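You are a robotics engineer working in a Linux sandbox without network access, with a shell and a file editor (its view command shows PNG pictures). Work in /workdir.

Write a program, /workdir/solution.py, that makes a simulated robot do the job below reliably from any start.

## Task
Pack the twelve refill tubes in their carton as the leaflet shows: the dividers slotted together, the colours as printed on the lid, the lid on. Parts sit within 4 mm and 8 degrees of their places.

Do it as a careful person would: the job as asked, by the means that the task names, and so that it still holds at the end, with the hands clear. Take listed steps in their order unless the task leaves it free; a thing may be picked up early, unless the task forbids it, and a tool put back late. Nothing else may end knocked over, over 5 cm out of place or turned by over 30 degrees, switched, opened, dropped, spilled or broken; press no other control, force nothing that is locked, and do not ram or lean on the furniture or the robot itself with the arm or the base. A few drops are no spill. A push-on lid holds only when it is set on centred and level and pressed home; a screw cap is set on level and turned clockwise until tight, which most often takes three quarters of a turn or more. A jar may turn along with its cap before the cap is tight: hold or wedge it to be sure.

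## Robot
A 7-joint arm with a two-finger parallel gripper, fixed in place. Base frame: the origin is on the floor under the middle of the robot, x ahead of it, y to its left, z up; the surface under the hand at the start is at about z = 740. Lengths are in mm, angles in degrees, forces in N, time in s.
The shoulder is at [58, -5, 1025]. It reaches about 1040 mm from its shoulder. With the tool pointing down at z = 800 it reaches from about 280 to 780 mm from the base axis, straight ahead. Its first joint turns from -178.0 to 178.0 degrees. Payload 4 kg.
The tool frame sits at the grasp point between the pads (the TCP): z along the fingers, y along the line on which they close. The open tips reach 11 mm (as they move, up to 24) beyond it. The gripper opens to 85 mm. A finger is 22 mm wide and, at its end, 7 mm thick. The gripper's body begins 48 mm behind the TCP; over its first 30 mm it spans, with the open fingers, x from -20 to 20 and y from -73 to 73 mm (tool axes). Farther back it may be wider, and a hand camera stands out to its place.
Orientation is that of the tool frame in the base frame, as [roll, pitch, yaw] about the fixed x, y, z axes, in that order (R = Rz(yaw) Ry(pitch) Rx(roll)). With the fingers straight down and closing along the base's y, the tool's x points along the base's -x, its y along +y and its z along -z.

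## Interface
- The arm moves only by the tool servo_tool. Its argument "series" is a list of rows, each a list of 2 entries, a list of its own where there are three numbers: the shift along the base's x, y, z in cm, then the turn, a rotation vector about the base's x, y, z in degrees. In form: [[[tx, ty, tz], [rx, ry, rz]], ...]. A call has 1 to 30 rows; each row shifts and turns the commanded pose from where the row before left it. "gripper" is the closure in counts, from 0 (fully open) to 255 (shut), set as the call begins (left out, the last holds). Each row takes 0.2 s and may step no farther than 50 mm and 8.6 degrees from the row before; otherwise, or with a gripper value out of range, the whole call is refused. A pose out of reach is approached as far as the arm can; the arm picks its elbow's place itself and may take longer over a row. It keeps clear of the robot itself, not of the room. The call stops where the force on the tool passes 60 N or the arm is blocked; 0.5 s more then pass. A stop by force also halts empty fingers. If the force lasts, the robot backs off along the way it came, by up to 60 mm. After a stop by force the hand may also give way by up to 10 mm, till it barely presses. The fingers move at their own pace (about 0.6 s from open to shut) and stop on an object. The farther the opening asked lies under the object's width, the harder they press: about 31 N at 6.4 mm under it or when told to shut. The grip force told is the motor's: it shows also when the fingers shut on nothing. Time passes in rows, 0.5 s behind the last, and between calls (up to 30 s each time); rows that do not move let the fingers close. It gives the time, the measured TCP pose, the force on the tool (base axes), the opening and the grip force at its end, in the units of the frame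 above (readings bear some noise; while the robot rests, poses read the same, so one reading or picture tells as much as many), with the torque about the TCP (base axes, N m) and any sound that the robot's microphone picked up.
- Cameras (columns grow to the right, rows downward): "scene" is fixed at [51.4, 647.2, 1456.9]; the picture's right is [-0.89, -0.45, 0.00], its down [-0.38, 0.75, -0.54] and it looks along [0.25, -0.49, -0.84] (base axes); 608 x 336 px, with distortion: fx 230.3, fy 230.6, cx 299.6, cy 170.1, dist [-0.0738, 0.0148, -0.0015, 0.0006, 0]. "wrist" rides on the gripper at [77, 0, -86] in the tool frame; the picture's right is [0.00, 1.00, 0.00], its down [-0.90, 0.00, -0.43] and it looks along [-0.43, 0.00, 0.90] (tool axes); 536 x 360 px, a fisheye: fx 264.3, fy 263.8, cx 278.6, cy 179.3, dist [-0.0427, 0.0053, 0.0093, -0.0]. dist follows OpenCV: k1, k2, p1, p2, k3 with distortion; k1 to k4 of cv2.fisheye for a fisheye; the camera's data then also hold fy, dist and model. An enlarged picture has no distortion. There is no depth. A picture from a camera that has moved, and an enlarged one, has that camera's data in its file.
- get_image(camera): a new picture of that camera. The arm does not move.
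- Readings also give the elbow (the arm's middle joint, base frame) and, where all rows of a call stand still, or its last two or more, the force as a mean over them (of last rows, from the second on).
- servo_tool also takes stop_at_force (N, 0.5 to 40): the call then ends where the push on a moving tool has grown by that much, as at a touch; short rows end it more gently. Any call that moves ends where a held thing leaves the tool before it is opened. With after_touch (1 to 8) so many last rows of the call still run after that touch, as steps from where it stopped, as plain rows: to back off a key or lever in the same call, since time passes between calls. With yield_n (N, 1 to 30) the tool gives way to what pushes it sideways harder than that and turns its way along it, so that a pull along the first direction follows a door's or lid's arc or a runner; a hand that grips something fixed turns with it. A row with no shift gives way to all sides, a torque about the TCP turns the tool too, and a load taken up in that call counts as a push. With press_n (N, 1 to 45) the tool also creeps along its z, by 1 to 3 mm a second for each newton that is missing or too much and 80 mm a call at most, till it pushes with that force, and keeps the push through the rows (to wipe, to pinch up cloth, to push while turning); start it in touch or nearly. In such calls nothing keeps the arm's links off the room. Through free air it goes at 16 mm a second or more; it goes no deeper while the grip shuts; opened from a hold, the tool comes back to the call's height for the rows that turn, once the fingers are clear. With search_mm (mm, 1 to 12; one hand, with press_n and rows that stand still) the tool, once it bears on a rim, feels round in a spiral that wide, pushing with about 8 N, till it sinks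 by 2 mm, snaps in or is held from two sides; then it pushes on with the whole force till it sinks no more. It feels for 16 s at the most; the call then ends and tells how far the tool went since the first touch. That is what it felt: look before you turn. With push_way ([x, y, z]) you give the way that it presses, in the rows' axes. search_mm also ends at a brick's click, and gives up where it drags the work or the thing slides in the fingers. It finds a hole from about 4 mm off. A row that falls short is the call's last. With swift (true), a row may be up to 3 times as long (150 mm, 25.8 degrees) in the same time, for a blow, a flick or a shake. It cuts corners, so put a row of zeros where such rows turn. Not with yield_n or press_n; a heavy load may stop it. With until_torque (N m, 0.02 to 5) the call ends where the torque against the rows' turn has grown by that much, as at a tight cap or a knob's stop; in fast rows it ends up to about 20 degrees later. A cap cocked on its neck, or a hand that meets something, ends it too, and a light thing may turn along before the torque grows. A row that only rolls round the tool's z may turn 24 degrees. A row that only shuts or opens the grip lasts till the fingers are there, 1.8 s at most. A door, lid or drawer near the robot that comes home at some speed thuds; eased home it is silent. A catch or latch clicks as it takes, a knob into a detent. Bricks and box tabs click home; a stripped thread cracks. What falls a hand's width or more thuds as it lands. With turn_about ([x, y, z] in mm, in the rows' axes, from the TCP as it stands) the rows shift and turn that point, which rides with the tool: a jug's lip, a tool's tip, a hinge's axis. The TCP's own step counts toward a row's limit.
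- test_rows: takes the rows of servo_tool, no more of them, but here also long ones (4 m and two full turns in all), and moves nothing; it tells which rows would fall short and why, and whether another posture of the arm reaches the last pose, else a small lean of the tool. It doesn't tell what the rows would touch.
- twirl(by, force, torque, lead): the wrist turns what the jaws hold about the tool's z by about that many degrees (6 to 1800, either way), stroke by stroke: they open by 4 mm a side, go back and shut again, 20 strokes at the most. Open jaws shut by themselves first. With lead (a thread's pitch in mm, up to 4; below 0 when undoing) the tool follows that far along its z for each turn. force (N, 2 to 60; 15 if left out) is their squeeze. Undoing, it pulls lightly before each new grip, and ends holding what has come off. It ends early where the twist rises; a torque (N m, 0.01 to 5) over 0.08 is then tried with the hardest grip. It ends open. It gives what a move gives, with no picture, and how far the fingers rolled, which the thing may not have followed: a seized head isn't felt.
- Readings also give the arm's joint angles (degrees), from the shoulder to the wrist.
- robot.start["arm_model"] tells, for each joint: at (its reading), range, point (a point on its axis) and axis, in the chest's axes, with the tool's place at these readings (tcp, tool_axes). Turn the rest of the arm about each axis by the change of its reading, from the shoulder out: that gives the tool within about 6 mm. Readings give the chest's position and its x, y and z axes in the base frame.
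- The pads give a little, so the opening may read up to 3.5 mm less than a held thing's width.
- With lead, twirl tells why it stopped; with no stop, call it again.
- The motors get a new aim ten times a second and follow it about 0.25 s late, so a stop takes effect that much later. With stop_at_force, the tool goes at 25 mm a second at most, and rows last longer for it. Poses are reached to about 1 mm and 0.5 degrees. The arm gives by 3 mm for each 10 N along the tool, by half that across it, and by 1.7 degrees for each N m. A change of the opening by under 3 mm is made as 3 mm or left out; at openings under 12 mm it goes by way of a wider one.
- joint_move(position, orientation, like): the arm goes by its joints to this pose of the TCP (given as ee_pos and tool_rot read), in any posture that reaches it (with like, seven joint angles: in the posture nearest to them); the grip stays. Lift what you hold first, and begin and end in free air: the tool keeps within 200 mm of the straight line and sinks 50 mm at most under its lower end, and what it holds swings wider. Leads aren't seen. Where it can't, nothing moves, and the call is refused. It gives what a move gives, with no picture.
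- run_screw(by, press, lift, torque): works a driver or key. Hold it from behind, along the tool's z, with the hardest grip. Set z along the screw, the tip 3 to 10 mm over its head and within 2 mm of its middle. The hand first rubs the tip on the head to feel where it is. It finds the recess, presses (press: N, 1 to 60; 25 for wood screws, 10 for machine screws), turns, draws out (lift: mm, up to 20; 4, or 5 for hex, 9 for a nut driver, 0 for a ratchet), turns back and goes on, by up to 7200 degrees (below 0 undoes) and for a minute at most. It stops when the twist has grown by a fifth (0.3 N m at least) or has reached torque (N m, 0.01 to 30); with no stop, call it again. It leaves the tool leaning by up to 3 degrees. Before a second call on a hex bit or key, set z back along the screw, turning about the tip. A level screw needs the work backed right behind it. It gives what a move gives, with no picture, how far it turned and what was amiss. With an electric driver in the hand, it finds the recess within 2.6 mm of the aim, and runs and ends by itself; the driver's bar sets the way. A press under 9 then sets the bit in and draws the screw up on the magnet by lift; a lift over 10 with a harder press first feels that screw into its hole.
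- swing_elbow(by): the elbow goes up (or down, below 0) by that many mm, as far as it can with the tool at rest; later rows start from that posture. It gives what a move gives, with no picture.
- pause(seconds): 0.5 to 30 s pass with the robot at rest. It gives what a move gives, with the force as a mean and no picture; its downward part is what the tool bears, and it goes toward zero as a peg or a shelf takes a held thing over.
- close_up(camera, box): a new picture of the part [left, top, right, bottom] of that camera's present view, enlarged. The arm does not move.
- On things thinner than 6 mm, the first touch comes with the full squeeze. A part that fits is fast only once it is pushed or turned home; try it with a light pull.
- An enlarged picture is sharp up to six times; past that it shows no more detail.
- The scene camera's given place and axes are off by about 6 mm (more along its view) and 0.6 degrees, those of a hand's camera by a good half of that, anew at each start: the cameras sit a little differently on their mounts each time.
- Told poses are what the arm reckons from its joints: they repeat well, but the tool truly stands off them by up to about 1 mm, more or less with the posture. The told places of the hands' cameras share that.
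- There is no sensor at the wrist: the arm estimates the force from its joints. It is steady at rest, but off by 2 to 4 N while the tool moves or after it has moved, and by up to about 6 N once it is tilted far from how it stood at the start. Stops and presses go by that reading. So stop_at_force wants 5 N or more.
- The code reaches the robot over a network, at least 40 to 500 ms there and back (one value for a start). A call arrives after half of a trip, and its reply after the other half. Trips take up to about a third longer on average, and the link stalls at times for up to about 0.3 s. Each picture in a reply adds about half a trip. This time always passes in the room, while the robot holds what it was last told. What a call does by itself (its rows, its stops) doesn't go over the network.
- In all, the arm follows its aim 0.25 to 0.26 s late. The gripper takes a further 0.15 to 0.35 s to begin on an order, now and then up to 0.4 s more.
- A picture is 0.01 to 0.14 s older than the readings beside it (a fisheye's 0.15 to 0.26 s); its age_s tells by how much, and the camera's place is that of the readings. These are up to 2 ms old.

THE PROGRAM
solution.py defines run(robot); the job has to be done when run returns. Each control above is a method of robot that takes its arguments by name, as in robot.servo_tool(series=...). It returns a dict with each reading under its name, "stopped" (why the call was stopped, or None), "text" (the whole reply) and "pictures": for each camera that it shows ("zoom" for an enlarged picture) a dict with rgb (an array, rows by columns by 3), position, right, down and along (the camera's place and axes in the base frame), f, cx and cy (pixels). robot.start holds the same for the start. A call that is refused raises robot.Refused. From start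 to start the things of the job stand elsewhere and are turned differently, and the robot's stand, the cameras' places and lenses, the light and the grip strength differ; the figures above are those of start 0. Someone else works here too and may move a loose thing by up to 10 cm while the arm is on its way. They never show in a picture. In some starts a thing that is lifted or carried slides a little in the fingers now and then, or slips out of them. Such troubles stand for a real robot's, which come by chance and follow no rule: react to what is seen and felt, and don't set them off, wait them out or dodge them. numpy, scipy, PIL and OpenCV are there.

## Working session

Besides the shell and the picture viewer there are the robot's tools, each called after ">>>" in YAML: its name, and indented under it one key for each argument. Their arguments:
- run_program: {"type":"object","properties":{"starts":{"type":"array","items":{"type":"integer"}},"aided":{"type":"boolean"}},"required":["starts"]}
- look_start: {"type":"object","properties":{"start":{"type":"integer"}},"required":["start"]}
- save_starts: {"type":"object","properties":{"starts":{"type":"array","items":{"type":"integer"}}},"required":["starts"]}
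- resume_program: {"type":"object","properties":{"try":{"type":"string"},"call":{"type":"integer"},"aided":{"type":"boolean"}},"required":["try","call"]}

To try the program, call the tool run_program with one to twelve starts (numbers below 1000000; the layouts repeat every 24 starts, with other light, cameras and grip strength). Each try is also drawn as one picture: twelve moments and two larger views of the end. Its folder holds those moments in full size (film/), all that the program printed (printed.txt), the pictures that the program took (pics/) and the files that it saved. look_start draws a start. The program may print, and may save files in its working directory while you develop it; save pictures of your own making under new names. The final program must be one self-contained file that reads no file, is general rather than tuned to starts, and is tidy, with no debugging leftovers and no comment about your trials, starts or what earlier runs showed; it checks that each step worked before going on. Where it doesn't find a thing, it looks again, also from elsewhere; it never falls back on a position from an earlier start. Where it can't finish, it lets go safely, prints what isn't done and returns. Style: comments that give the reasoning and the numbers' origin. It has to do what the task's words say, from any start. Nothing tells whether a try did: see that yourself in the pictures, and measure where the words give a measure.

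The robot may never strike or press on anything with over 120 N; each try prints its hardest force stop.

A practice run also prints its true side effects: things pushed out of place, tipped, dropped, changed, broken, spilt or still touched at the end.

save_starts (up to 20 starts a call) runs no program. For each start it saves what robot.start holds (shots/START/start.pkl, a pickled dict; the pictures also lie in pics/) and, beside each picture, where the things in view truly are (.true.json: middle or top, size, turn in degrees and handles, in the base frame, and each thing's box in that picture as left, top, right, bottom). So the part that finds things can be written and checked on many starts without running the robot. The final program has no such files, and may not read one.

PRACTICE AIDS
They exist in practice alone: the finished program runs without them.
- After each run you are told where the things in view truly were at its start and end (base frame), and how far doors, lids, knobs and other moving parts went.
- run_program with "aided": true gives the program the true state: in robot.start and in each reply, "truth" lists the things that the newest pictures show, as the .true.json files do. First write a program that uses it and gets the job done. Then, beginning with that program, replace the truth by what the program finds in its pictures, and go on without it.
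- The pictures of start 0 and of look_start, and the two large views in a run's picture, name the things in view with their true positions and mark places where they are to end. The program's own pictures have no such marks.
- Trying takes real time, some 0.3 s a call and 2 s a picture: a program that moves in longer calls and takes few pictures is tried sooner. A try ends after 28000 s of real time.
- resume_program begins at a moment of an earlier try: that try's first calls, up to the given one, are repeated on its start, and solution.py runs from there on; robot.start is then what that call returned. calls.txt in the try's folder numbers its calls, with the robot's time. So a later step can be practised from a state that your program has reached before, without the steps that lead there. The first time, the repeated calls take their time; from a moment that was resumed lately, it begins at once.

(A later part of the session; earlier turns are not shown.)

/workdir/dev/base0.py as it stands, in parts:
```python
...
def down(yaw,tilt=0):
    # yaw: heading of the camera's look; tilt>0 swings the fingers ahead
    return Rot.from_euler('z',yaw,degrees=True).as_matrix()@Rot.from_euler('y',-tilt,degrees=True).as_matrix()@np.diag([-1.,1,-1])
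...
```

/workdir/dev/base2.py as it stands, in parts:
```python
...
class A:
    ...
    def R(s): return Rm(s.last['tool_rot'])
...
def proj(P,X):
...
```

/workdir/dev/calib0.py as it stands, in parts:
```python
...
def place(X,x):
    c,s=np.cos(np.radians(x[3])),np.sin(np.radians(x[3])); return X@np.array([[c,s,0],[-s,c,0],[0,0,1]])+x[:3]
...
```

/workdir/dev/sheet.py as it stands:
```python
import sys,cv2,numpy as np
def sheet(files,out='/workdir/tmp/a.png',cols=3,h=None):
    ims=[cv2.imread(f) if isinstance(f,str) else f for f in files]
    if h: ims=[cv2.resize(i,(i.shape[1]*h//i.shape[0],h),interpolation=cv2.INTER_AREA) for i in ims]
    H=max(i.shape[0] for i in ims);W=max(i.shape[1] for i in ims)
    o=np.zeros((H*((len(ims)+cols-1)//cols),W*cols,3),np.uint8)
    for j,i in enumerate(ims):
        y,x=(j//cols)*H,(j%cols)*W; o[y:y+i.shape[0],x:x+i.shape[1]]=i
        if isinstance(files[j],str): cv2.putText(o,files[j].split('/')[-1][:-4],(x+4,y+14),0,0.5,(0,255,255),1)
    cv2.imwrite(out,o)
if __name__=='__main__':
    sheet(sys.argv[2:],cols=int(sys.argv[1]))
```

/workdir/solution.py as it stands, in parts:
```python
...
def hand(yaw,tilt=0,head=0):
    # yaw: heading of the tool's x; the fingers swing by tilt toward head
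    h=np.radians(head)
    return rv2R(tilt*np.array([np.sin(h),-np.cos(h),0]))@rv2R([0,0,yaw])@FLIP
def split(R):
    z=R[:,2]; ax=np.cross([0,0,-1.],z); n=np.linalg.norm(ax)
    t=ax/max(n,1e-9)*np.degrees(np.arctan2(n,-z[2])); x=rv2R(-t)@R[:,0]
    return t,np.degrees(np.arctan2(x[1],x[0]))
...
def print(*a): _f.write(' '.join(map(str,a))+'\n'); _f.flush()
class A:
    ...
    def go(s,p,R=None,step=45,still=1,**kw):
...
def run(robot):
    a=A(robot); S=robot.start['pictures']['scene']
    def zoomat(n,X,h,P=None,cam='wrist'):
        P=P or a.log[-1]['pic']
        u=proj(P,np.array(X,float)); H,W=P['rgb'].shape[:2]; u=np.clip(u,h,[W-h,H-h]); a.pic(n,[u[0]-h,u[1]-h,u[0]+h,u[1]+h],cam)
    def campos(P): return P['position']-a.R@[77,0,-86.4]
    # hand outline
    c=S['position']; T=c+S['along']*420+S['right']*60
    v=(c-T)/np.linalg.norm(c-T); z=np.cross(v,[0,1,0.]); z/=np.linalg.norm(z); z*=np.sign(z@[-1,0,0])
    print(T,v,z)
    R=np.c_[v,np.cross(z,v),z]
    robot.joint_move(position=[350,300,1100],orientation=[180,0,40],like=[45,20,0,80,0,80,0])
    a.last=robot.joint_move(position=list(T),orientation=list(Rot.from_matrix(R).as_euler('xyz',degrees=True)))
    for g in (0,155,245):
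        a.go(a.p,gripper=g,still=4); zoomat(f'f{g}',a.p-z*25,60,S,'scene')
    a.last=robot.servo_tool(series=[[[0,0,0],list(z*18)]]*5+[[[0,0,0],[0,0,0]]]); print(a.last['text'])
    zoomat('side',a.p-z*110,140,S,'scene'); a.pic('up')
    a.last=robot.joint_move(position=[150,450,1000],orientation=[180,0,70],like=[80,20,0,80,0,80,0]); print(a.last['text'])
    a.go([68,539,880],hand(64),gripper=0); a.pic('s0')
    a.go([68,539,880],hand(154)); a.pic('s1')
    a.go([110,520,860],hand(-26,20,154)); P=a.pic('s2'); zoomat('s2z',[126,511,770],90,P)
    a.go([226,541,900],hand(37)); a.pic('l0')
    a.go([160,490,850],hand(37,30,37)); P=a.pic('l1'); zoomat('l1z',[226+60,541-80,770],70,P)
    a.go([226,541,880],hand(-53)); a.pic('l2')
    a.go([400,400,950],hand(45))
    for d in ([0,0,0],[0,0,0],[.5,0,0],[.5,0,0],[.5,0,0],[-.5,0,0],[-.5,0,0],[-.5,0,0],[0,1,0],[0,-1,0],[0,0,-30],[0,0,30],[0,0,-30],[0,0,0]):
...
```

```bash
cd /workdir; python3 - <<'E'
s=open('solution.py').read()
s=s.replace("T=c+S['along']*420+S['right']*60","T=np.array([600,380,1100.])").replace("z*=np.sign(z@[-1,0,0])","z*=np.sign(z@[1,0,0])")
s=s.replace("a.last=robot.joint_move(position=list(T),orientation=list(Rot.from_matrix(R).as_euler('xyz',degrees=True)))","a.last=robot.pause(seconds=0.5); a.go(T,R)")
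s=s.replace("a.last=robot.joint_move(position=[150,450,1000],orientation=[180,0,70],like=[80,20,0,80,0,80,0]); print(a.last['text'])","a.go([400,350,1050],hand(45)); a.go([150,450,1000],hand(70))")
open('solution.py','w').write(s)
E
```

```text
(no output)
```

>>> run_program:
  starts: [18]
  aided: true

```text
start 18: the program ran to its end; ended at 101 s after 50 calls; force stops 0; side effects: none; picture: runs/009_start18/film.png
truly, at the start (base frame, mm): tube carton middle [469.0, 325.0, 775.0], turned 129.0 degrees; short divider middle [11.0, 567.0, 770.0], turned 64.0 degrees; short divider middle [40.0, 553.0, 770.0], turned 64.0 degrees; short divider middle [68.0, 539.0, 770.0], turned 64.0 degrees; short divider middle [97.0, 525.0, 770.0], turned 64.0 degrees; short divider middle [126.0, 511.0, 770.0], turned 64.0 degrees; long divider middle [226.0, 541.0, 770.0], turned -53.0 degrees; red refill tube middle [573.0, 122.0, 770.0], turned -100.0 degrees; blue refill tube middle [609.0, 422.0, 770.0], turned -118.0 degrees; yellow refill tube middle [690.0, 273.0, 770.0], turned -16.0 degrees; yellow refill tube middle [434.0, 134.0, 770.0], turned 134.0 degrees; red refill tube middle [644.0, 366.0, 770.0], turned 82.0 degrees; blue refill tube middle [326.0, 301.0, 770.0], turned -45.0 degrees; blue refill tube middle [624.0, -8.0, 770.0], turned 168.0 degrees; red refill tube middle [685.0, 113.0, 770.0], turned 78.0 degrees; yellow refill tube middle [755.0, 243.0, 770.0], turned -153.0 degrees
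truly, at the end (base frame, mm): tube carton middle [469.0, 325.0, 775.0], turned 129.0 degrees; short divider middle [11.0, 567.0, 770.0], turned 64.0 degrees; short divider middle [40.0, 553.0, 770.0], turned 64.0 degrees; short divider middle [68.0, 539.0, 770.0], turned 64.0 degrees; short divider middle [97.0, 525.0, 770.0], turned 64.0 degrees; short divider middle [126.0, 511.0, 770.0], turned 64.0 degrees; long divider middle [226.0, 541.0, 770.0], turned -53.0 degrees; red refill tube middle [573.0, 122.0, 770.0], turned -100.0 degrees; blue refill tube middle [609.0, 422.0, 770.0], turned -118.0 degrees; yellow refill tube middle [690.0, 273.0, 770.0], turned -16.0 degrees; yellow refill tube middle [434.0, 134.0, 770.0], turned 134.0 degrees; red refill tube middle [644.0, 366.0, 770.0], turned 82.0 degrees; blue refill tube middle [326.0, 301.0, 770.0], turned -45.0 degrees; blue refill tube middle [624.0, -8.0, 770.0], turned 168.0 degrees; red refill tube middle [685.0, 113.0, 770.0], turned 78.0 degrees; yellow refill tube middle [755.0, 243.0, 770.0], turned -153.0 degrees
```

```bash
cd /workdir/runs/009_start18; tail -n 62 log.txt | grep -v chest | cut -c1-190; python3 ../../dev/sheet.py 3 f0.png f155.png f245.png side.png up.png s2.png s2z.png l1z.png l2.png
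```

```text
go [226. 541. 900.] err [ 0.5  0.5 -0.5] [-0.1  0.3 -0. ] None [-1.1, -0.9, 0.4] 85.1 [85.8, 43.1, 25.2, 73.1, -18.6, 67.9, -22.6] 57.1
go [160. 490. 850.] err [-0.9 -0.3  0.3] [ 0.1 -0.2  0. ] None [0.2, 0.1, -0.3] 85.1 [130.4, 42.7, 55.6, 115.9, -33.9, 18.9, -22.0] 60.1
go [226. 541. 880.] err [ 1.2 -0.5  0.2] [ 0.   0.1 -0.1] None [-1.1, -1.0, 0.6] 85.1 [102.8, 55.8, 65.3, 75.9, -50.2, 78.7, -91.9] 65.5
go [400. 400. 950.] err [-0.1  0.1  1. ] [0.2 0.1 0.4] None [-1.2, -0.4, 1.2] 85.1 [74.7, 38.4, 45.5, 79.3, -27.7, 73.6, 17.6] 69.8
[0, 0, 0] [-0.1  0.1 -0.2] [399.8, 400.2, 950.8] [-179.8, -0.1, 45.3] [-1.1, -0.3, 1.4]
[0, 0, 0] [0. 0. 0.] [399.8, 400.2, 950.8] [-179.8, -0.1, 45.3] [-1.3, -0.4, 1.4]
[0.5, 0, 0] [0. 0. 0.] [399.8, 400.2, 950.8] [-179.8, -0.1, 45.3] [-1.2, -0.2, 1.2]
[0.5, 0, 0] [ 1.3  0.6 -0.1] [401.1, 400.8, 950.7] [-179.8, -0.1, 45.3] [-0.8, -1.5, 0.6]
[0.5, 0, 0] [0.  0.  0.1] [401.1, 400.8, 950.8] [-179.8, -0.1, 45.3] [-0.7, -1.8, 0.5]
[-0.5, 0, 0] [ 0.1  0.  -0.1] [401.2, 400.8, 950.7] [-179.8, -0.1, 45.3] [-0.7, -1.4, 0.5]
[-0.5, 0, 0] [-0.1  0.   0. ] [401.1, 400.8, 950.7] [-179.8, -0.1, 45.3] [-0.7, -1.7, 0.5]
[-0.5, 0, 0] [-1.3 -0.6  0. ] [399.8, 400.2, 950.7] [-179.8, -0.1, 45.3] [0.4, -0.7, 0.1]
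[0, 1, 0] [ 0.7  0.8 -0.1] [400.5, 401.0, 950.6] [-179.8, -0.1, 45.3] [0.8, -0.8, -0.4]
[0, -1, 0] [-0.8 -0.7  0.2] [399.7, 400.3, 950.8] [-179.8, -0.1, 45.3] [1.0, -0.2, -0.9]
[0, 0, -30] [ -0.1  -0.2 -30.3] [399.6, 400.1, 920.5] [-179.8, 0.0, 45.3] [0.0, -0.6, 1.0]
[0, 0, 30] [ 1.  -0.1 30.5] [400.6, 400.0, 951.0] [-179.8, -0.2, 45.3] [1.0, 0.1, 0.6]
[0, 0, -30] [ -0.9   0.1 -30.4] [399.7, 400.1, 920.6] [-179.8, -0.1, 45.3] [0.2, 0.3, 0.7]
[0, 0, 0] [0.1 0.1 0.3] [399.8, 400.2, 920.9] [-179.8, -0.1, 45.3] [0.1, 0.4, 0.5]
go [195. 405. 850.] err [0.1 0.6 0.3] [ 0.  -0.3  0.1] None [1.0, -0.8, 0.2] 0.0 [102.1, 35.8, 45.3, 107.8, -32.5, 50.0, 4.6] 90.4
go [195. 405. 780.] err [-0.2 -0.7 -0.9] [-0.2  0.4 -0.3] None [1.0, -0.3, 0.7] 0.0 [97.0, 43.1, 38.7, 110.7, -40.8, 41.2, 11.1] 91.8
go [195. 405. 750.] err [-0.6  0.4 14.1] [0.1 0.1 0.2] stopped in row 8: the force on the tool changed by as much as was asked; the commanded pose now lies on the row's line, as far along as
time_s: 94.2
ee_pos: [194.4, 405.4, 764.1]
tool_rot: [-179.8, 0.0, 45.2]
contact_force: [-0.1, -0.7, 1.9]
ft_torque: [-0.13, 0.17, 0.09]
gripper_width: 0.0
gripper_force: 30.6
joint angles: [95.8, 44.4, 36.5, 111.3, -42.4, 38.4, 12.8]
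elbow: [37.0, 296.1, 1322.8]
joints allow a turn about the tool's z of: [210.0, -260.0]
hardest press of base, trunk or arm so far: 56 N
stopped in row 8: the force on the tool changed by as much as was asked; the commanded pose now lies on the row's line, as far along as the tool got
time_s: 96.0
ee_pos: [194.5, 405.5, 764.1]
tool_rot: [-179.7, -0.1, 45.1]
contact_force: [0.0, -0.7, 0.9]
mean force: [-0.07, -0.66, 0.92]
ft_torque: [-0.11, 0.17, 0.09]
gripper_width: 0.0
gripper_force: 30.7
joint angles: [95.8, 44.4, 36.4, 111.3, -42.5, 38.4, 12.8]
elbow: [37.0, 296.1, 1322.8]
hardest press of base, trunk or arm so far: 56 N
go [195. 405. 850.] err [ 0.9 -0.3 -0.2] [-0.1 -0.1 -0. ] None [0.1, -1.3, -0.3] 0.0 [101.9, 35.9, 45.4, 107.7, -32.7, 50.3, 4.8] 97.6
time_s: 100.5
ee_pos: [195.7, 404.9, 849.7]
tool_rot: [179.8, 0.0, 45.0]
contact_force: [1.0, -1.0, -0.4]
ft_torque: [0.13, 0.21, 0.09]
gripper_width: 0.0
gripper_force: 30.3
joint angles: [76.0, 30.2, 6.4, 106.7, -4.4, 43.4, -22.2]
elbow: [116.9, 205.2, 1387.8]
out of reach, approached as far as the arm can: row 1
hardest press of base, trunk or arm so far: 56 N
```

View /workdir/tmp/a.png

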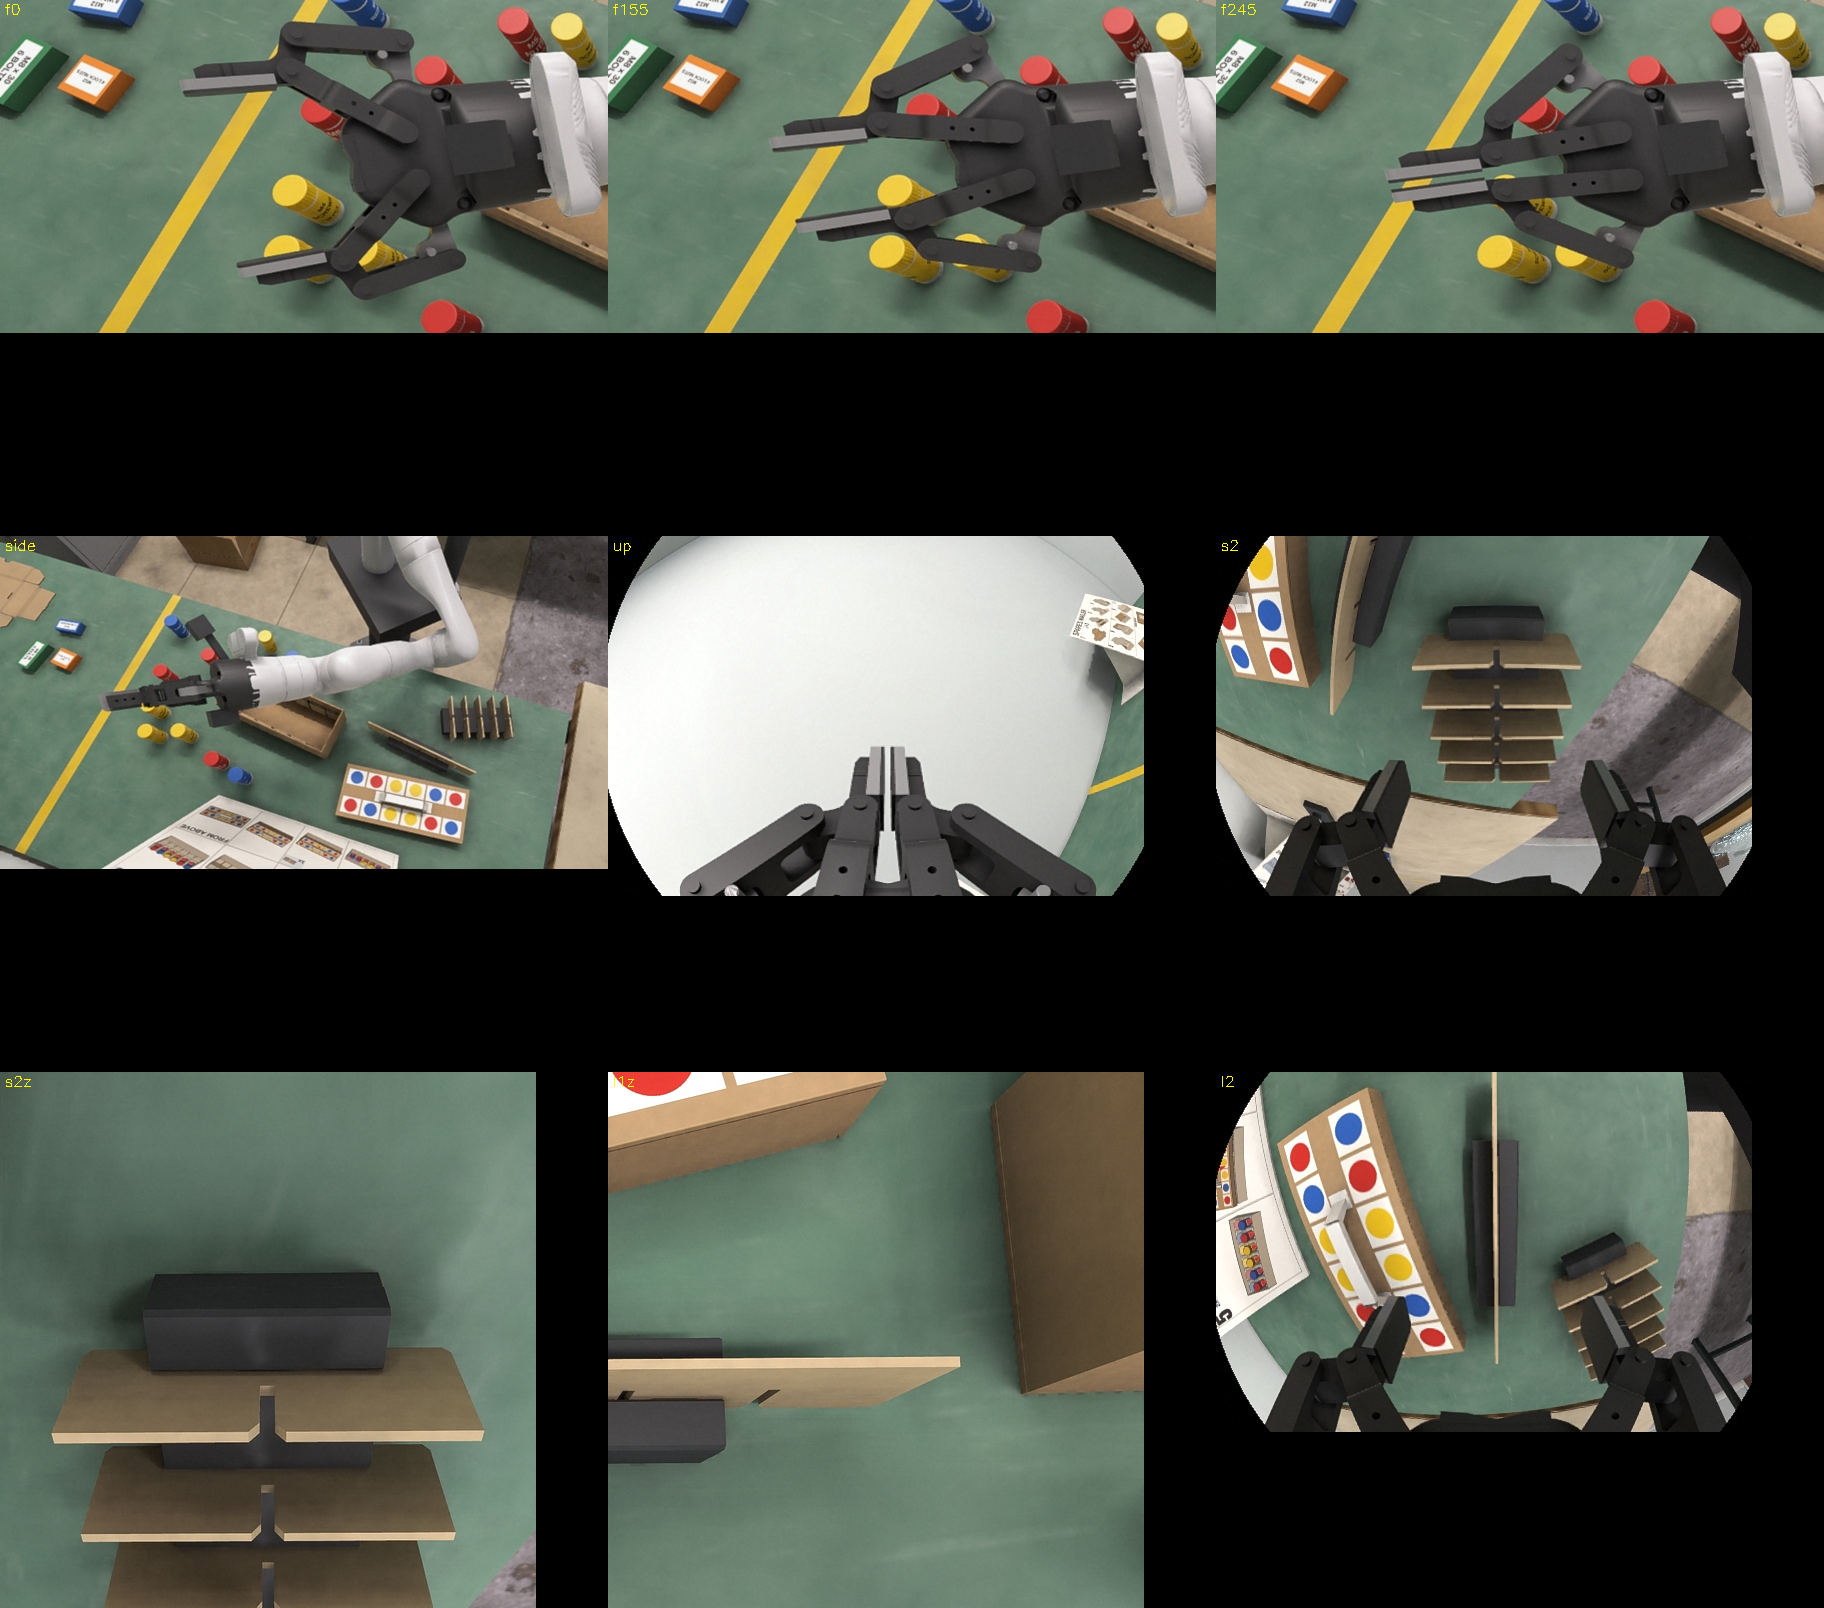

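```bash
cd /workdir/runs/009_start18; head -n 24 log.txt | grep -v chest | cut -c1-250; cat calls.txt | head -24 | tr '\n' ';'; cd ../../dev; cat > meas3.py <<'E'
import meas
from meas import *
from sheet import sheet
log=pickle.load(open('/workdir/runs/009_start18/log.pkl','rb')); D.update({l['name']:l for l in log})
def grid(im,ext,res):
    im=im.copy()
    for a in range(int(np.ceil(ext[0]/10))*10,ext[1],10): cv2.line(im,(int((a-ext[0])/res),0),(int((a-ext[0])/res),im.shape[0]),(255,0,255) if a%50==0 else (200,200,0),1)
    for a in range(int(np.ceil(ext[2]/10))*10,ext[3],10): cv2.line(im,(0,int((ext[3]-a)/res)),(im.shape[1],int((ext[3]-a)/res)),(255,0,255) if a%50==0 else (200,200,0),1)
    return im
def toolplane(n,ext,res,ax,val):
    l=D[n]; R=Rot.from_euler('xyz',l['rot'],degrees=True).as_matrix()
    I,J=np.meshgrid(np.arange(ext[0],ext[1],res),np.arange(ext[3],ext[2],-res))
    X=np.stack([0*I+val,J,I],-1) if ax==0 else np.stack([J,0*I+val,I],-1)
    uv=proj(l['pic'],X@R.T+l['ee']).astype(np.float32)
    return grid(cv2.remap(l['pic']['rgb'][:,:,::-1],uv[...,0],uv[...,1],cv2.INTER_CUBIC),ext,res)
e=[-100,40,-75,75]
sheet([toolplane('f155',e,.25,0,11),toolplane('f245',e,.25,0,11),toolplane('side',[-330,40,-100,120],.55,1,0)],cols=3)
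E
python3 meas3.py
```

```text
[ 600.  380. 1100.] [-0.41044171  0.54902711  0.72808436] [ 0.87111797 -0.          0.4910738 ]
go [ 600.  380. 1100.] err [-0.9 -0.1 -0.3] [ 0.2  0.  -0.1] None [3.2, -0.9, 0.6] 85.1 [70.4, 60.9, 24.2, 102.0, 119.8, 91.8, -140.9] 11.6
go [ 599.1  379.9 1099.7] err [0.5 0.  0.2] [0. 0. 0.] None [3.2, -0.7, 0.6] 85.1 [70.3, 60.9, 24.2, 101.9, 119.8, 91.7, -140.8] 13.6
go [ 599.6  379.9 1099.9] err [ 0.   0.1 -0.1] [0. 0. 0.] None [3.2, -0.8, 0.5] 33.3 [70.3, 60.9, 24.2, 101.9, 119.8, 91.7, -140.8] 16.9
go [ 599.6  380.  1099.8] err [0. 0. 0.] [0. 0. 0.] None [3.1, -0.6, 0.7] 2.9 [70.3, 60.9, 24.2, 101.9, 119.8, 91.7, -140.8] 19.7
time_s: 27.2
ee_pos: [599.1, 379.9, 1099.7]
tool_rot: [-56.2, -28.5, -107.8]
contact_force: [2.4, -0.6, 0.7]
ft_torque: [-0.1, -0.08, -0.09]
gripper_width: 2.9
gripper_force: 0.1
joint angles: [94.2, 119.9, 114.0, 103.1, 2.3, 4.5, -174.2]
elbow: [48.0, 362.1, 810.1]
joints allow a turn about the tool's z of: [70.0, -360.0]
go [ 400.  350. 1050.] err [ 0.3 -0.4  0.2] [-0. -0.  0.] None [0.5, -2.0, 0.5] 2.9 [74.3, 29.5, 49.3, 75.0, -22.0, 85.1, 18.0] 37.7
go [ 150.  450. 1000.] err [-0.2 -0.8 -0.8] [-0.1 -0.1 -0.1] None [0.0, -0.1, -1.1] 2.9 [95.5, 23.4, 25.0, 87.4, -10.2, 71.5, 0.9] 40.2
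go [ 68. 539. 880.] err [-0.2  0.5 -0.4] [-0.1 -0.  -0.1] None [0.1, -0.3, -0.6] 85.1 [99.6, 40.3, 18.4, 81.2, -13.5, 60.8, -14.8] 42.2
go [ 68. 539. 880.] err [-0.1  0.3 -0.2] [0.3 0.3 0.1] None [0.4, -0.1, -0.1] 85.1 [85.5, 39.7, -5.8, 81.0, 4.0, 59.2, 62.1] 46.2
go [110. 520. 860.] err [ 0.9 -0.7  0.5] [ 0.   0.1 -0.1] None [-0.8, 0.8, 0.9] 85.1 [90.4, 39.7, 28.4, 94.1, -46.2, 58.1, -65.8] 52.8
go [226. 541. 900.] err [ 0.5  0.5 -0.5] [-0.1  0.3 -0. ] None [-1.1, -0.9, 0.4] 85.1 [85.8, 43.1, 25.2, 73.1, -18.6, 67.9, -22.6] 57.1
go [160. 490. 850.] err [-0.9 -0.3  0.3] [ 0.1 -0.2  0. ] None [0.2, 0.1, -0.3] 85.1 [130.4, 42.7, 55.6, 115.9, -33.9, 18.9, -22.0] 60.1
1 5.8 s joint_move;2 7.2 s pause;3 11.6 s servo_tool;4 13.6 s servo_tool;5 14.0 s close_up;6 16.9 s servo_tool;7 17.3 s close_up;8 19.7 s servo_tool;9 20.1 s close_up;10 27.2 s servo_tool;11 27.6 s close_up;12 28.2 s get_image;13 37.7 s servo_tool;14 40.2 s servo_tool;15 42.2 s servo_tool;16 42.6 s get_image;17 46.2 s servo_tool;18 46.5 s get_image;19 52.8 s servo_tool;20 53.2 s get_image;21 53.7 s close_up;22 57.1 s servo_tool;23 57.5 s get_image;24 60.1 s servo_tool;
```

View /workdir/tmp/a.png

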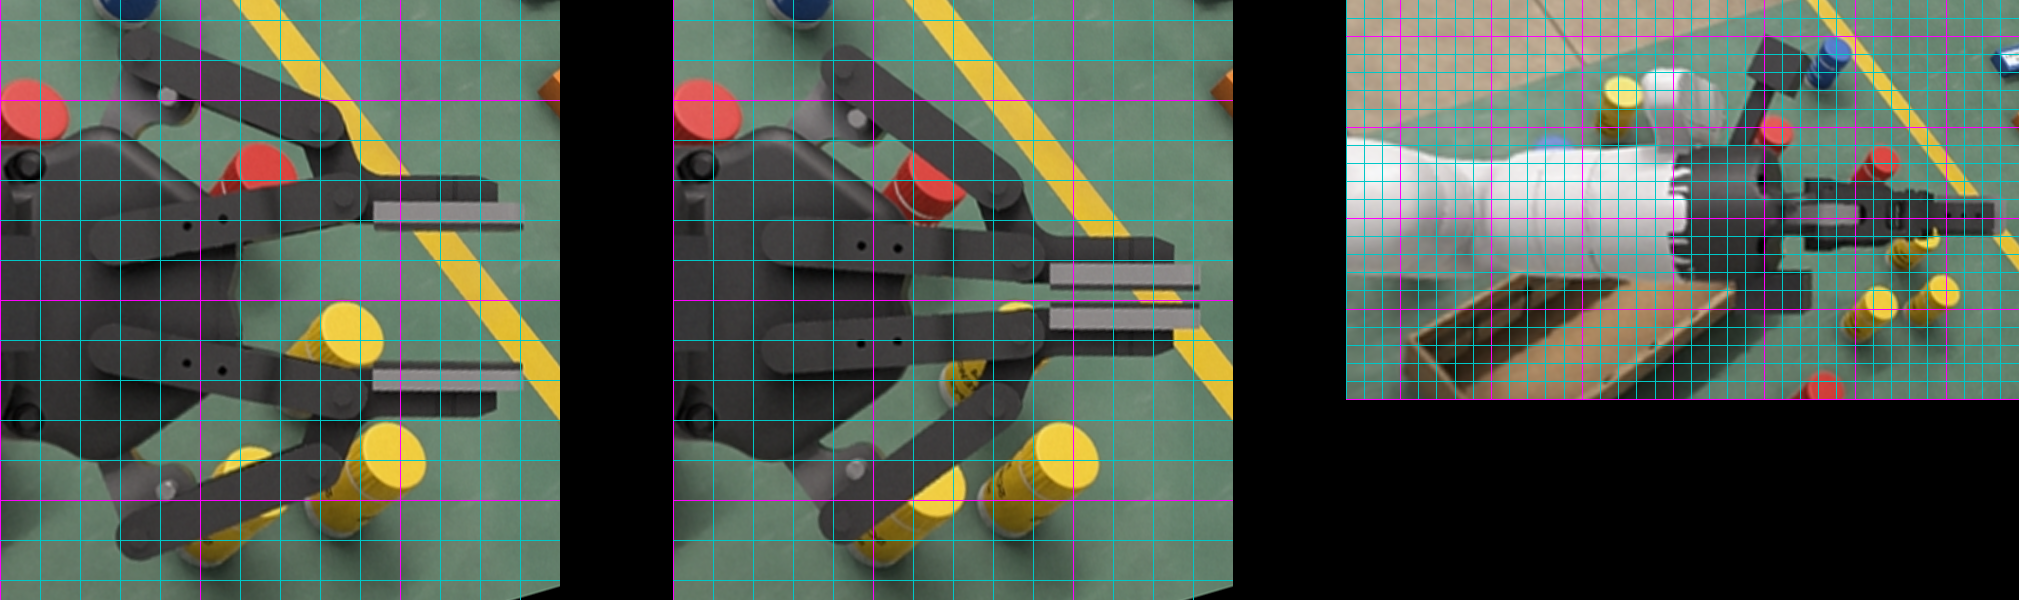

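```bash
mkdir -p /workdir/src; cd /workdir; cat > src/a_head.py <<'E'
"""Pack twelve refill tubes in their carton: short dividers, long divider, tubes, lid.

Lengths are in mm, angles in degrees, forces in N. Things are found by fitting their
known shapes to the wrist camera's pictures; every part is looked at just before it is
taken, again in the hand over the carton, and once more after it is let go.
"""
import cv2
import numpy as np
from scipy import ndimage
from scipy.optimize import least_squares
from scipy.spatial.transform import Rotation

E
cat > src/c_geom.py <<'E'

# ---------------------------------------------------------------- geometry

UP = np.array([0.0, 0.0, 1.0])
FINGERS_DOWN = np.diag([1.0, -1.0, -1.0])


def wrap(angle, period=360.0):
    return (angle + period / 2) % period - period / 2


def unit(v):
    return v / np.maximum(np.linalg.norm(v, axis=-1, keepdims=True), 1e-9)


def heading(angle):
    return np.array([np.cos(np.radians(angle)), np.sin(np.radians(angle)), 0.0])


def bearing(v):
    return float(np.degrees(np.arctan2(v[1], v[0])))


def turn(vector):
    """Rotation matrix of a rotation vector given in degrees."""
    return cv2.Rodrigues(np.radians(np.asarray(vector, float)))[0]


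def turn_of(matrix):
    return np.degrees(Rotation.from_matrix(matrix).as_rotvec())


def angle_between(a, b):
    return float(np.degrees(np.arccos(np.clip(unit(a) @ unit(b), -1, 1))))


class Pose:
    """A place and an orientation; called on points, it carries them to the outer frame."""

    def __init__(self, p=(0, 0, 0), R=np.eye(3)):
        self.p, self.R = np.array(p, float), np.array(R, float)

    @staticmethod
    def flat(x, y, z, yaw):
        return Pose((x, y, z), turn((0, 0, yaw)))

    def __call__(self, points):
        return np.asarray(points, float) @ self.R.T + self.p

    def __mul__(self, other):
        return Pose(self(other.p), self.R @ other.R)

    def inverse(self):
        return Pose(-self.p @ self.R, self.R.T)

    def local(self, points):
        return (np.asarray(points, float) - self.p) @ self.R

    def shifted(self, by):
        return Pose(self.p + by, self.R)

    def nudged(self, six):
        """Shifted and turned along and about its own axes."""
        return self * Pose(six[:3], turn(six[3:]))

    @property
    def yaw(self):
        return bearing(self.R[:, 0])

    @property
    def tilt(self):
        return angle_between(self.R[:, 2], UP)


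def hand_axes(yaw, lean=0.0, toward=0.0):
    """Tool axes: fingers down, camera on the side `yaw`, tips swung by `lean` `toward` a bearing."""
    return turn(lean * heading(toward - 90)) @ turn((0, 0, yaw)) @ FINGERS_DOWN


def lean_and_yaw(R):
    """The reverse of hand_axes, with the lean as a rotation vector."""
    lean = unit(np.cross(-UP, R[:, 2])) * angle_between(-UP, R[:, 2])
    return lean, bearing(turn(-lean) @ R[:, 0])

E
cat > src/d_view.py <<'E'

# ---------------------------------------------------------------- pictures

class View:
    """One picture with its lens and its place. `mount` corrects the told place of the camera."""

    def __init__(self, picture, tool=None, opening=None):
        self.rgb = np.asarray(picture["rgb"])
        self.height, self.width = self.rgb.shape[:2]
        self.focal = np.array([picture["f"], picture.get("fy", picture["f"])])
        self.centre = np.array([picture["cx"], picture["cy"]])
        self.fisheye = picture.get("model") == "fisheye"
        self.dist = np.append(picture.get("dist", []), np.zeros(5))
        axes = np.column_stack([picture["right"], picture["down"], picture["along"]])
        self.told = Pose(picture["position"], Rotation.from_matrix(axes).as_matrix())
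        self.pose = self.told
        self.tool, self.opening = tool, opening

    def remount(self, mount):
        self.pose = self.told.nudged(mount)
        return self

    def _fish(self, t):
        k = self.dist
        return 1 + t ** 2 * (k[0] + t ** 2 * (k[1] + t ** 2 * (k[2] + t ** 2 * k[3])))

    def _bend(self, a, b):
        k = self.dist
        r2 = np.minimum(a * a + b * b, 4.0)
        g = 1 + r2 * (k[0] + r2 * (k[1] + r2 * k[4]))
        return (a * g + 2 * k[2] * a * b + k[3] * (r2 + 2 * a * a),
                b * g + 2 * k[3] * a * b + k[2] * (r2 + 2 * b * b))

    def project(self, points, pose=None):
        x, y, z = np.moveaxis((pose or self.pose).local(points), -1, 0)
        if self.fisheye:
            r = np.maximum(np.hypot(x, y), 1e-9)
            t = np.minimum(np.arctan2(r, z), 1.5)
            scale = t * self._fish(t) / r
            a, b = x * scale, y * scale
        else:
            z = np.maximum(z, 1.0)
            a, b = self._bend(x / z, y / z)
        return np.stack([a, b], -1) * self.focal + self.centre

    def rays(self, pixels):
        a, b = np.moveaxis((np.asarray(pixels, float) - self.centre) / self.focal, -1, 0)
        if self.fisheye:
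            t = seen = np.maximum(np.hypot(a, b), 1e-9)
            for _ in range(6):
                t = seen / self._fish(t)
            d = [a / seen * np.sin(t), b / seen * np.sin(t), np.cos(t)]
        else:
            x, y = a, b
            for _ in range(8):
                bent = self._bend(x, y)
                x, y = x + a - bent[0], y + b - bent[1]
            d = [x, y, np.ones_like(x)]
        return unit(np.stack(d, -1)) @ self.pose.R.T

    def on_level(self, pixels, z):
        """Where the rays of these pixels meet the level plane at height z."""
        d = self.rays(pixels)
        return self.pose.p + d * ((z - self.pose.p[2]) / np.minimum(d[..., 2], -0.02))[..., None]

E
cat > src/f_arm.py <<'E'

# ---------------------------------------------------------------- the arm

class Reach:
    """Where the arm gets to, from its link lengths; the elbow is taken to point up."""

    def __init__(self, start):
        model = start["arm_model"]
        chest = Pose(start["chest position"], np.array(start["chest axes"]).T)
        point = chest(model["point"])
        self.shoulder = np.append(point[0][:2], point[1][2])
        axis = np.array(model["axis"]) @ chest.R.T
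        self.upper = abs((point[3] - point[1]) @ axis[2])
        self.fore = abs((point[5] - point[3]) @ axis[4])
        self.hand = float(np.linalg.norm(chest(model["tcp"]) - point[5]))

    def polar(self, p):
        d = np.asarray(p)[:2] - self.shoulder[:2]
        return float(np.hypot(*d)), bearing(d)

    def point(self, radius, azimuth, z):
        return np.append(self.shoulder[:2] + radius * heading(azimuth)[:2], z)

    def posture(self, tool):
        """Spare length of the stretched arm, and the angles of joints 4 to 7."""
        wrist = tool.p - self.hand * tool.R[:, 2]
        radius, azimuth = self.polar(wrist)
        rise = wrist[2] - self.shoulder[2]
        a, b, span = self.upper, self.fore, np.hypot(radius, rise)
        elbow = np.arccos(np.clip((span ** 2 - a * a - b * b) / (2 * a * b), -1, 1))
        pitch = np.pi / 2 - np.arctan2(rise, radius) + np.arctan2(a * np.sin(elbow), b + a * np.cos(elbow))
        M = (turn((0, 0, azimuth)) @ turn((0, np.degrees(pitch), 0))).T @ tool.R
        return (a + b - span, np.degrees(elbow), bearing(M[:, 2]), angle_between(M[:, 2], UP),
                wrap(180 - bearing((-M[2, 0], M[2, 1]))))

    def allows(self, tool, spare=8.0):
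        """Inside the joints' ranges, and off the straight wrist where the servo would flail."""
        left, elbow, twist, bend, roll = self.posture(tool)
        return left >= spare and elbow < 135 and abs(twist) < 115 and 14 < bend < 108 and abs(roll) < 158


class Arm:
    """Moves to absolute poses through servo_tool, and keeps the last readings."""

    STILL = [[0.0, 0.0, 0.0], [0.0, 0.0, 0.0]]

    def __init__(self, robot):
        self.robot = robot
        self.reach = Reach(robot.start)
        self.last = robot.start

    @property
    def tool(self):
        axes = Rotation.from_euler("xyz", self.last["tool_rot"], degrees=True).as_matrix()
        return Pose(self.last["ee_pos"], axes)

    @property
    def opening(self):
        return self.last["gripper_width"]

    def way(self, start, goal, step=40.0, arc=True):
        """Poses from start to goal: round the shoulder, and turning the way that keeps joint 7 off its stop."""
        (lean0, yaw0), (lean1, yaw1) = lean_and_yaw(start.R), lean_and_yaw(goal.R)
        (r0, a0), (r1, a1) = self.reach.polar(start.p), self.reach.polar(goal.p)
        spin = wrap(yaw1 - yaw0)
        if arc:
            roll = self.reach.posture(goal)[4] - self.reach.posture(start)[4]
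            spin += 360 * round((roll + a1 - a0 - spin) / 360)
        length = max(np.linalg.norm(goal.p - start.p), arc * np.radians(abs(a1 - a0)) * max(r0, r1))
        count = max(length / step, (abs(spin) + np.linalg.norm(lean1 - lean0)) / 7.5)
        # A long move starts and ends with a row of half the length, so that nothing is jerked.
        shares = np.ones(max(1, int(np.ceil(count - 1e-6))))
        if len(shares) > 2 and step > 10:
            shares = np.concatenate([[0.5], shares[1:], [0.5]])
        poses = []
        for s in np.cumsum(shares) / shares.sum():
            p = start.p + s * (goal.p - start.p)
            if arc:
                p = self.reach.point(r0 + s * (r1 - r0), a0 + s * (a1 - a0), p[2])
            poses.append(Pose(p, turn(lean0 + s * (lean1 - lean0)) @ hand_axes(yaw0 + s * spin)))
        return poses

    def follow(self, poses, rest=1, **options):
        """Runs through the poses; False if the robot stopped on the way."""
        rows, before = [], self.tool
        for pose in poses:
            rows.append([((pose.p - before.p) / 10).tolist(), turn_of(pose.R @ before.R.T).tolist()])
            before = pose
        rows += [self.STILL] * rest
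        for first in range(0, len(rows), 30):
            self.last = self.robot.servo_tool(series=rows[first:first + 30], **options)
            if self.last["stopped"]:
                return False
        return True

    def straight(self, goal, step=30.0, **options):
        return self.follow(self.way(self.tool, goal, step, arc=False), **options)

    def raise_elbow(self):
        """The servo shares each turn of the hand with the elbow, which so creeps sideways and down."""
        if abs(self.last["joint angles"][2]) > 35:
            self.last = self.robot.swing_elbow(by=300)

E
cat > dev/rec.py <<'E'

# ======== development only
import pickle as _pk, time as _tm
_f = open('log.txt', 'w')
def LOG(*a):
    with np.printoptions(precision=2, suppress=True, linewidth=200):
        _f.write(' '.join(('%.2f' % x if isinstance(x, float) else 'P[%s|%s]' % (np.round(x.p, 1), np.round(turn_of(x.R), 1)) if isinstance(x, Pose) else str(x)) for x in a) + '\n'); _f.flush()
class Rec:
    def __init__(s, robot):
        s._r = robot; s.start = robot.start; s.Refused = robot.Refused; s.n = 0; s.last = robot.start
        s.f = open('calls.pkl', 'wb'); _pk.dump((0, 'start', {}, dict(robot.start)), s.f); s.f.flush()
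    def __getattr__(s, name):
        def call(**kw):
            s.n += 1
            r = getattr(s._r, name)(**kw)
            _pk.dump((s.n, name, kw, dict(r)), s.f); s.f.flush()
            if 'ee_pos' in r:
                extra = [l for l in r['text'].split('\n') if not l.startswith(('time_s', 'ee_pos', 'tool_rot', 'contact_f', 'ft_t', 'gripper_', 'joint', 'elbow', 'chest', 'mean force'))]
                LOG('  #%d' % s.n, name[:5], len(kw.get('series', [])), {k: v for k, v in kw.items() if k != 'series'} or '', 't', r['time_s'], r['ee_pos'], r['tool_rot'], 'F', r['contact_force'], 'w', r['gripper_width'], r['gripper_force'], 'q', [int(q) for q in r['joint angles']], ' | '.join(e[:70] for e in extra))
            else:
                LOG('  #%d' % s.n, name, kw.get('camera', ''))
            return r
        return call
_run = run
def run(robot):
    import builtins, traceback
    def _p(*a): LOG('PRINT', *a); builtins.print(*a)
    globals()['print'] = _p
    t = _tm.time()
    try: _run(Rec(robot))
    except Exception: LOG(traceback.format_exc()); raise
    finally: LOG('real', _tm.time() - t, 'cpu', _tm.process_time())
E
cat > dev/survey_run.py <<'E'
def run(robot):
    arm=Arm(robot); K=arm.reach
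    LOG(K.shoulder,K.upper,K.fore,K.hand)
    T=robot.start['truth']; C=[t for t in T if t['name']=='tube carton'][0]
    d,a=K.polar(C['centre']); a0=K.polar(arm.tool.p)[1]
    def go(g):
        LOG(np.array(K.posture(g)),K.allows(g)); arm.follow(arm.way(arm.tool,g)); arm.raise_elbow()
    for da in sorted((-35,0,35),key=lambda x:x*np.sign(a-a0+1e-3)):
        go(Pose(K.point(520,a+da,1040),hand_axes(a+da,30,a+da))); robot.get_image(camera='wrist')
    r=min(d,640)-30
    for rel,lean,dr in((80,0,0),(0,25,-20),(-80,0,0)):
        go(Pose(K.point(r+dr,a,915),hand_axes(a+rel,lean,a))); robot.get_image(camera='wrist')
E
cat src/a_head.py src/c_geom.py src/d_view.py src/f_arm.py dev/survey_run.py dev/rec.py > solution.py
```

```text
(no output)
```

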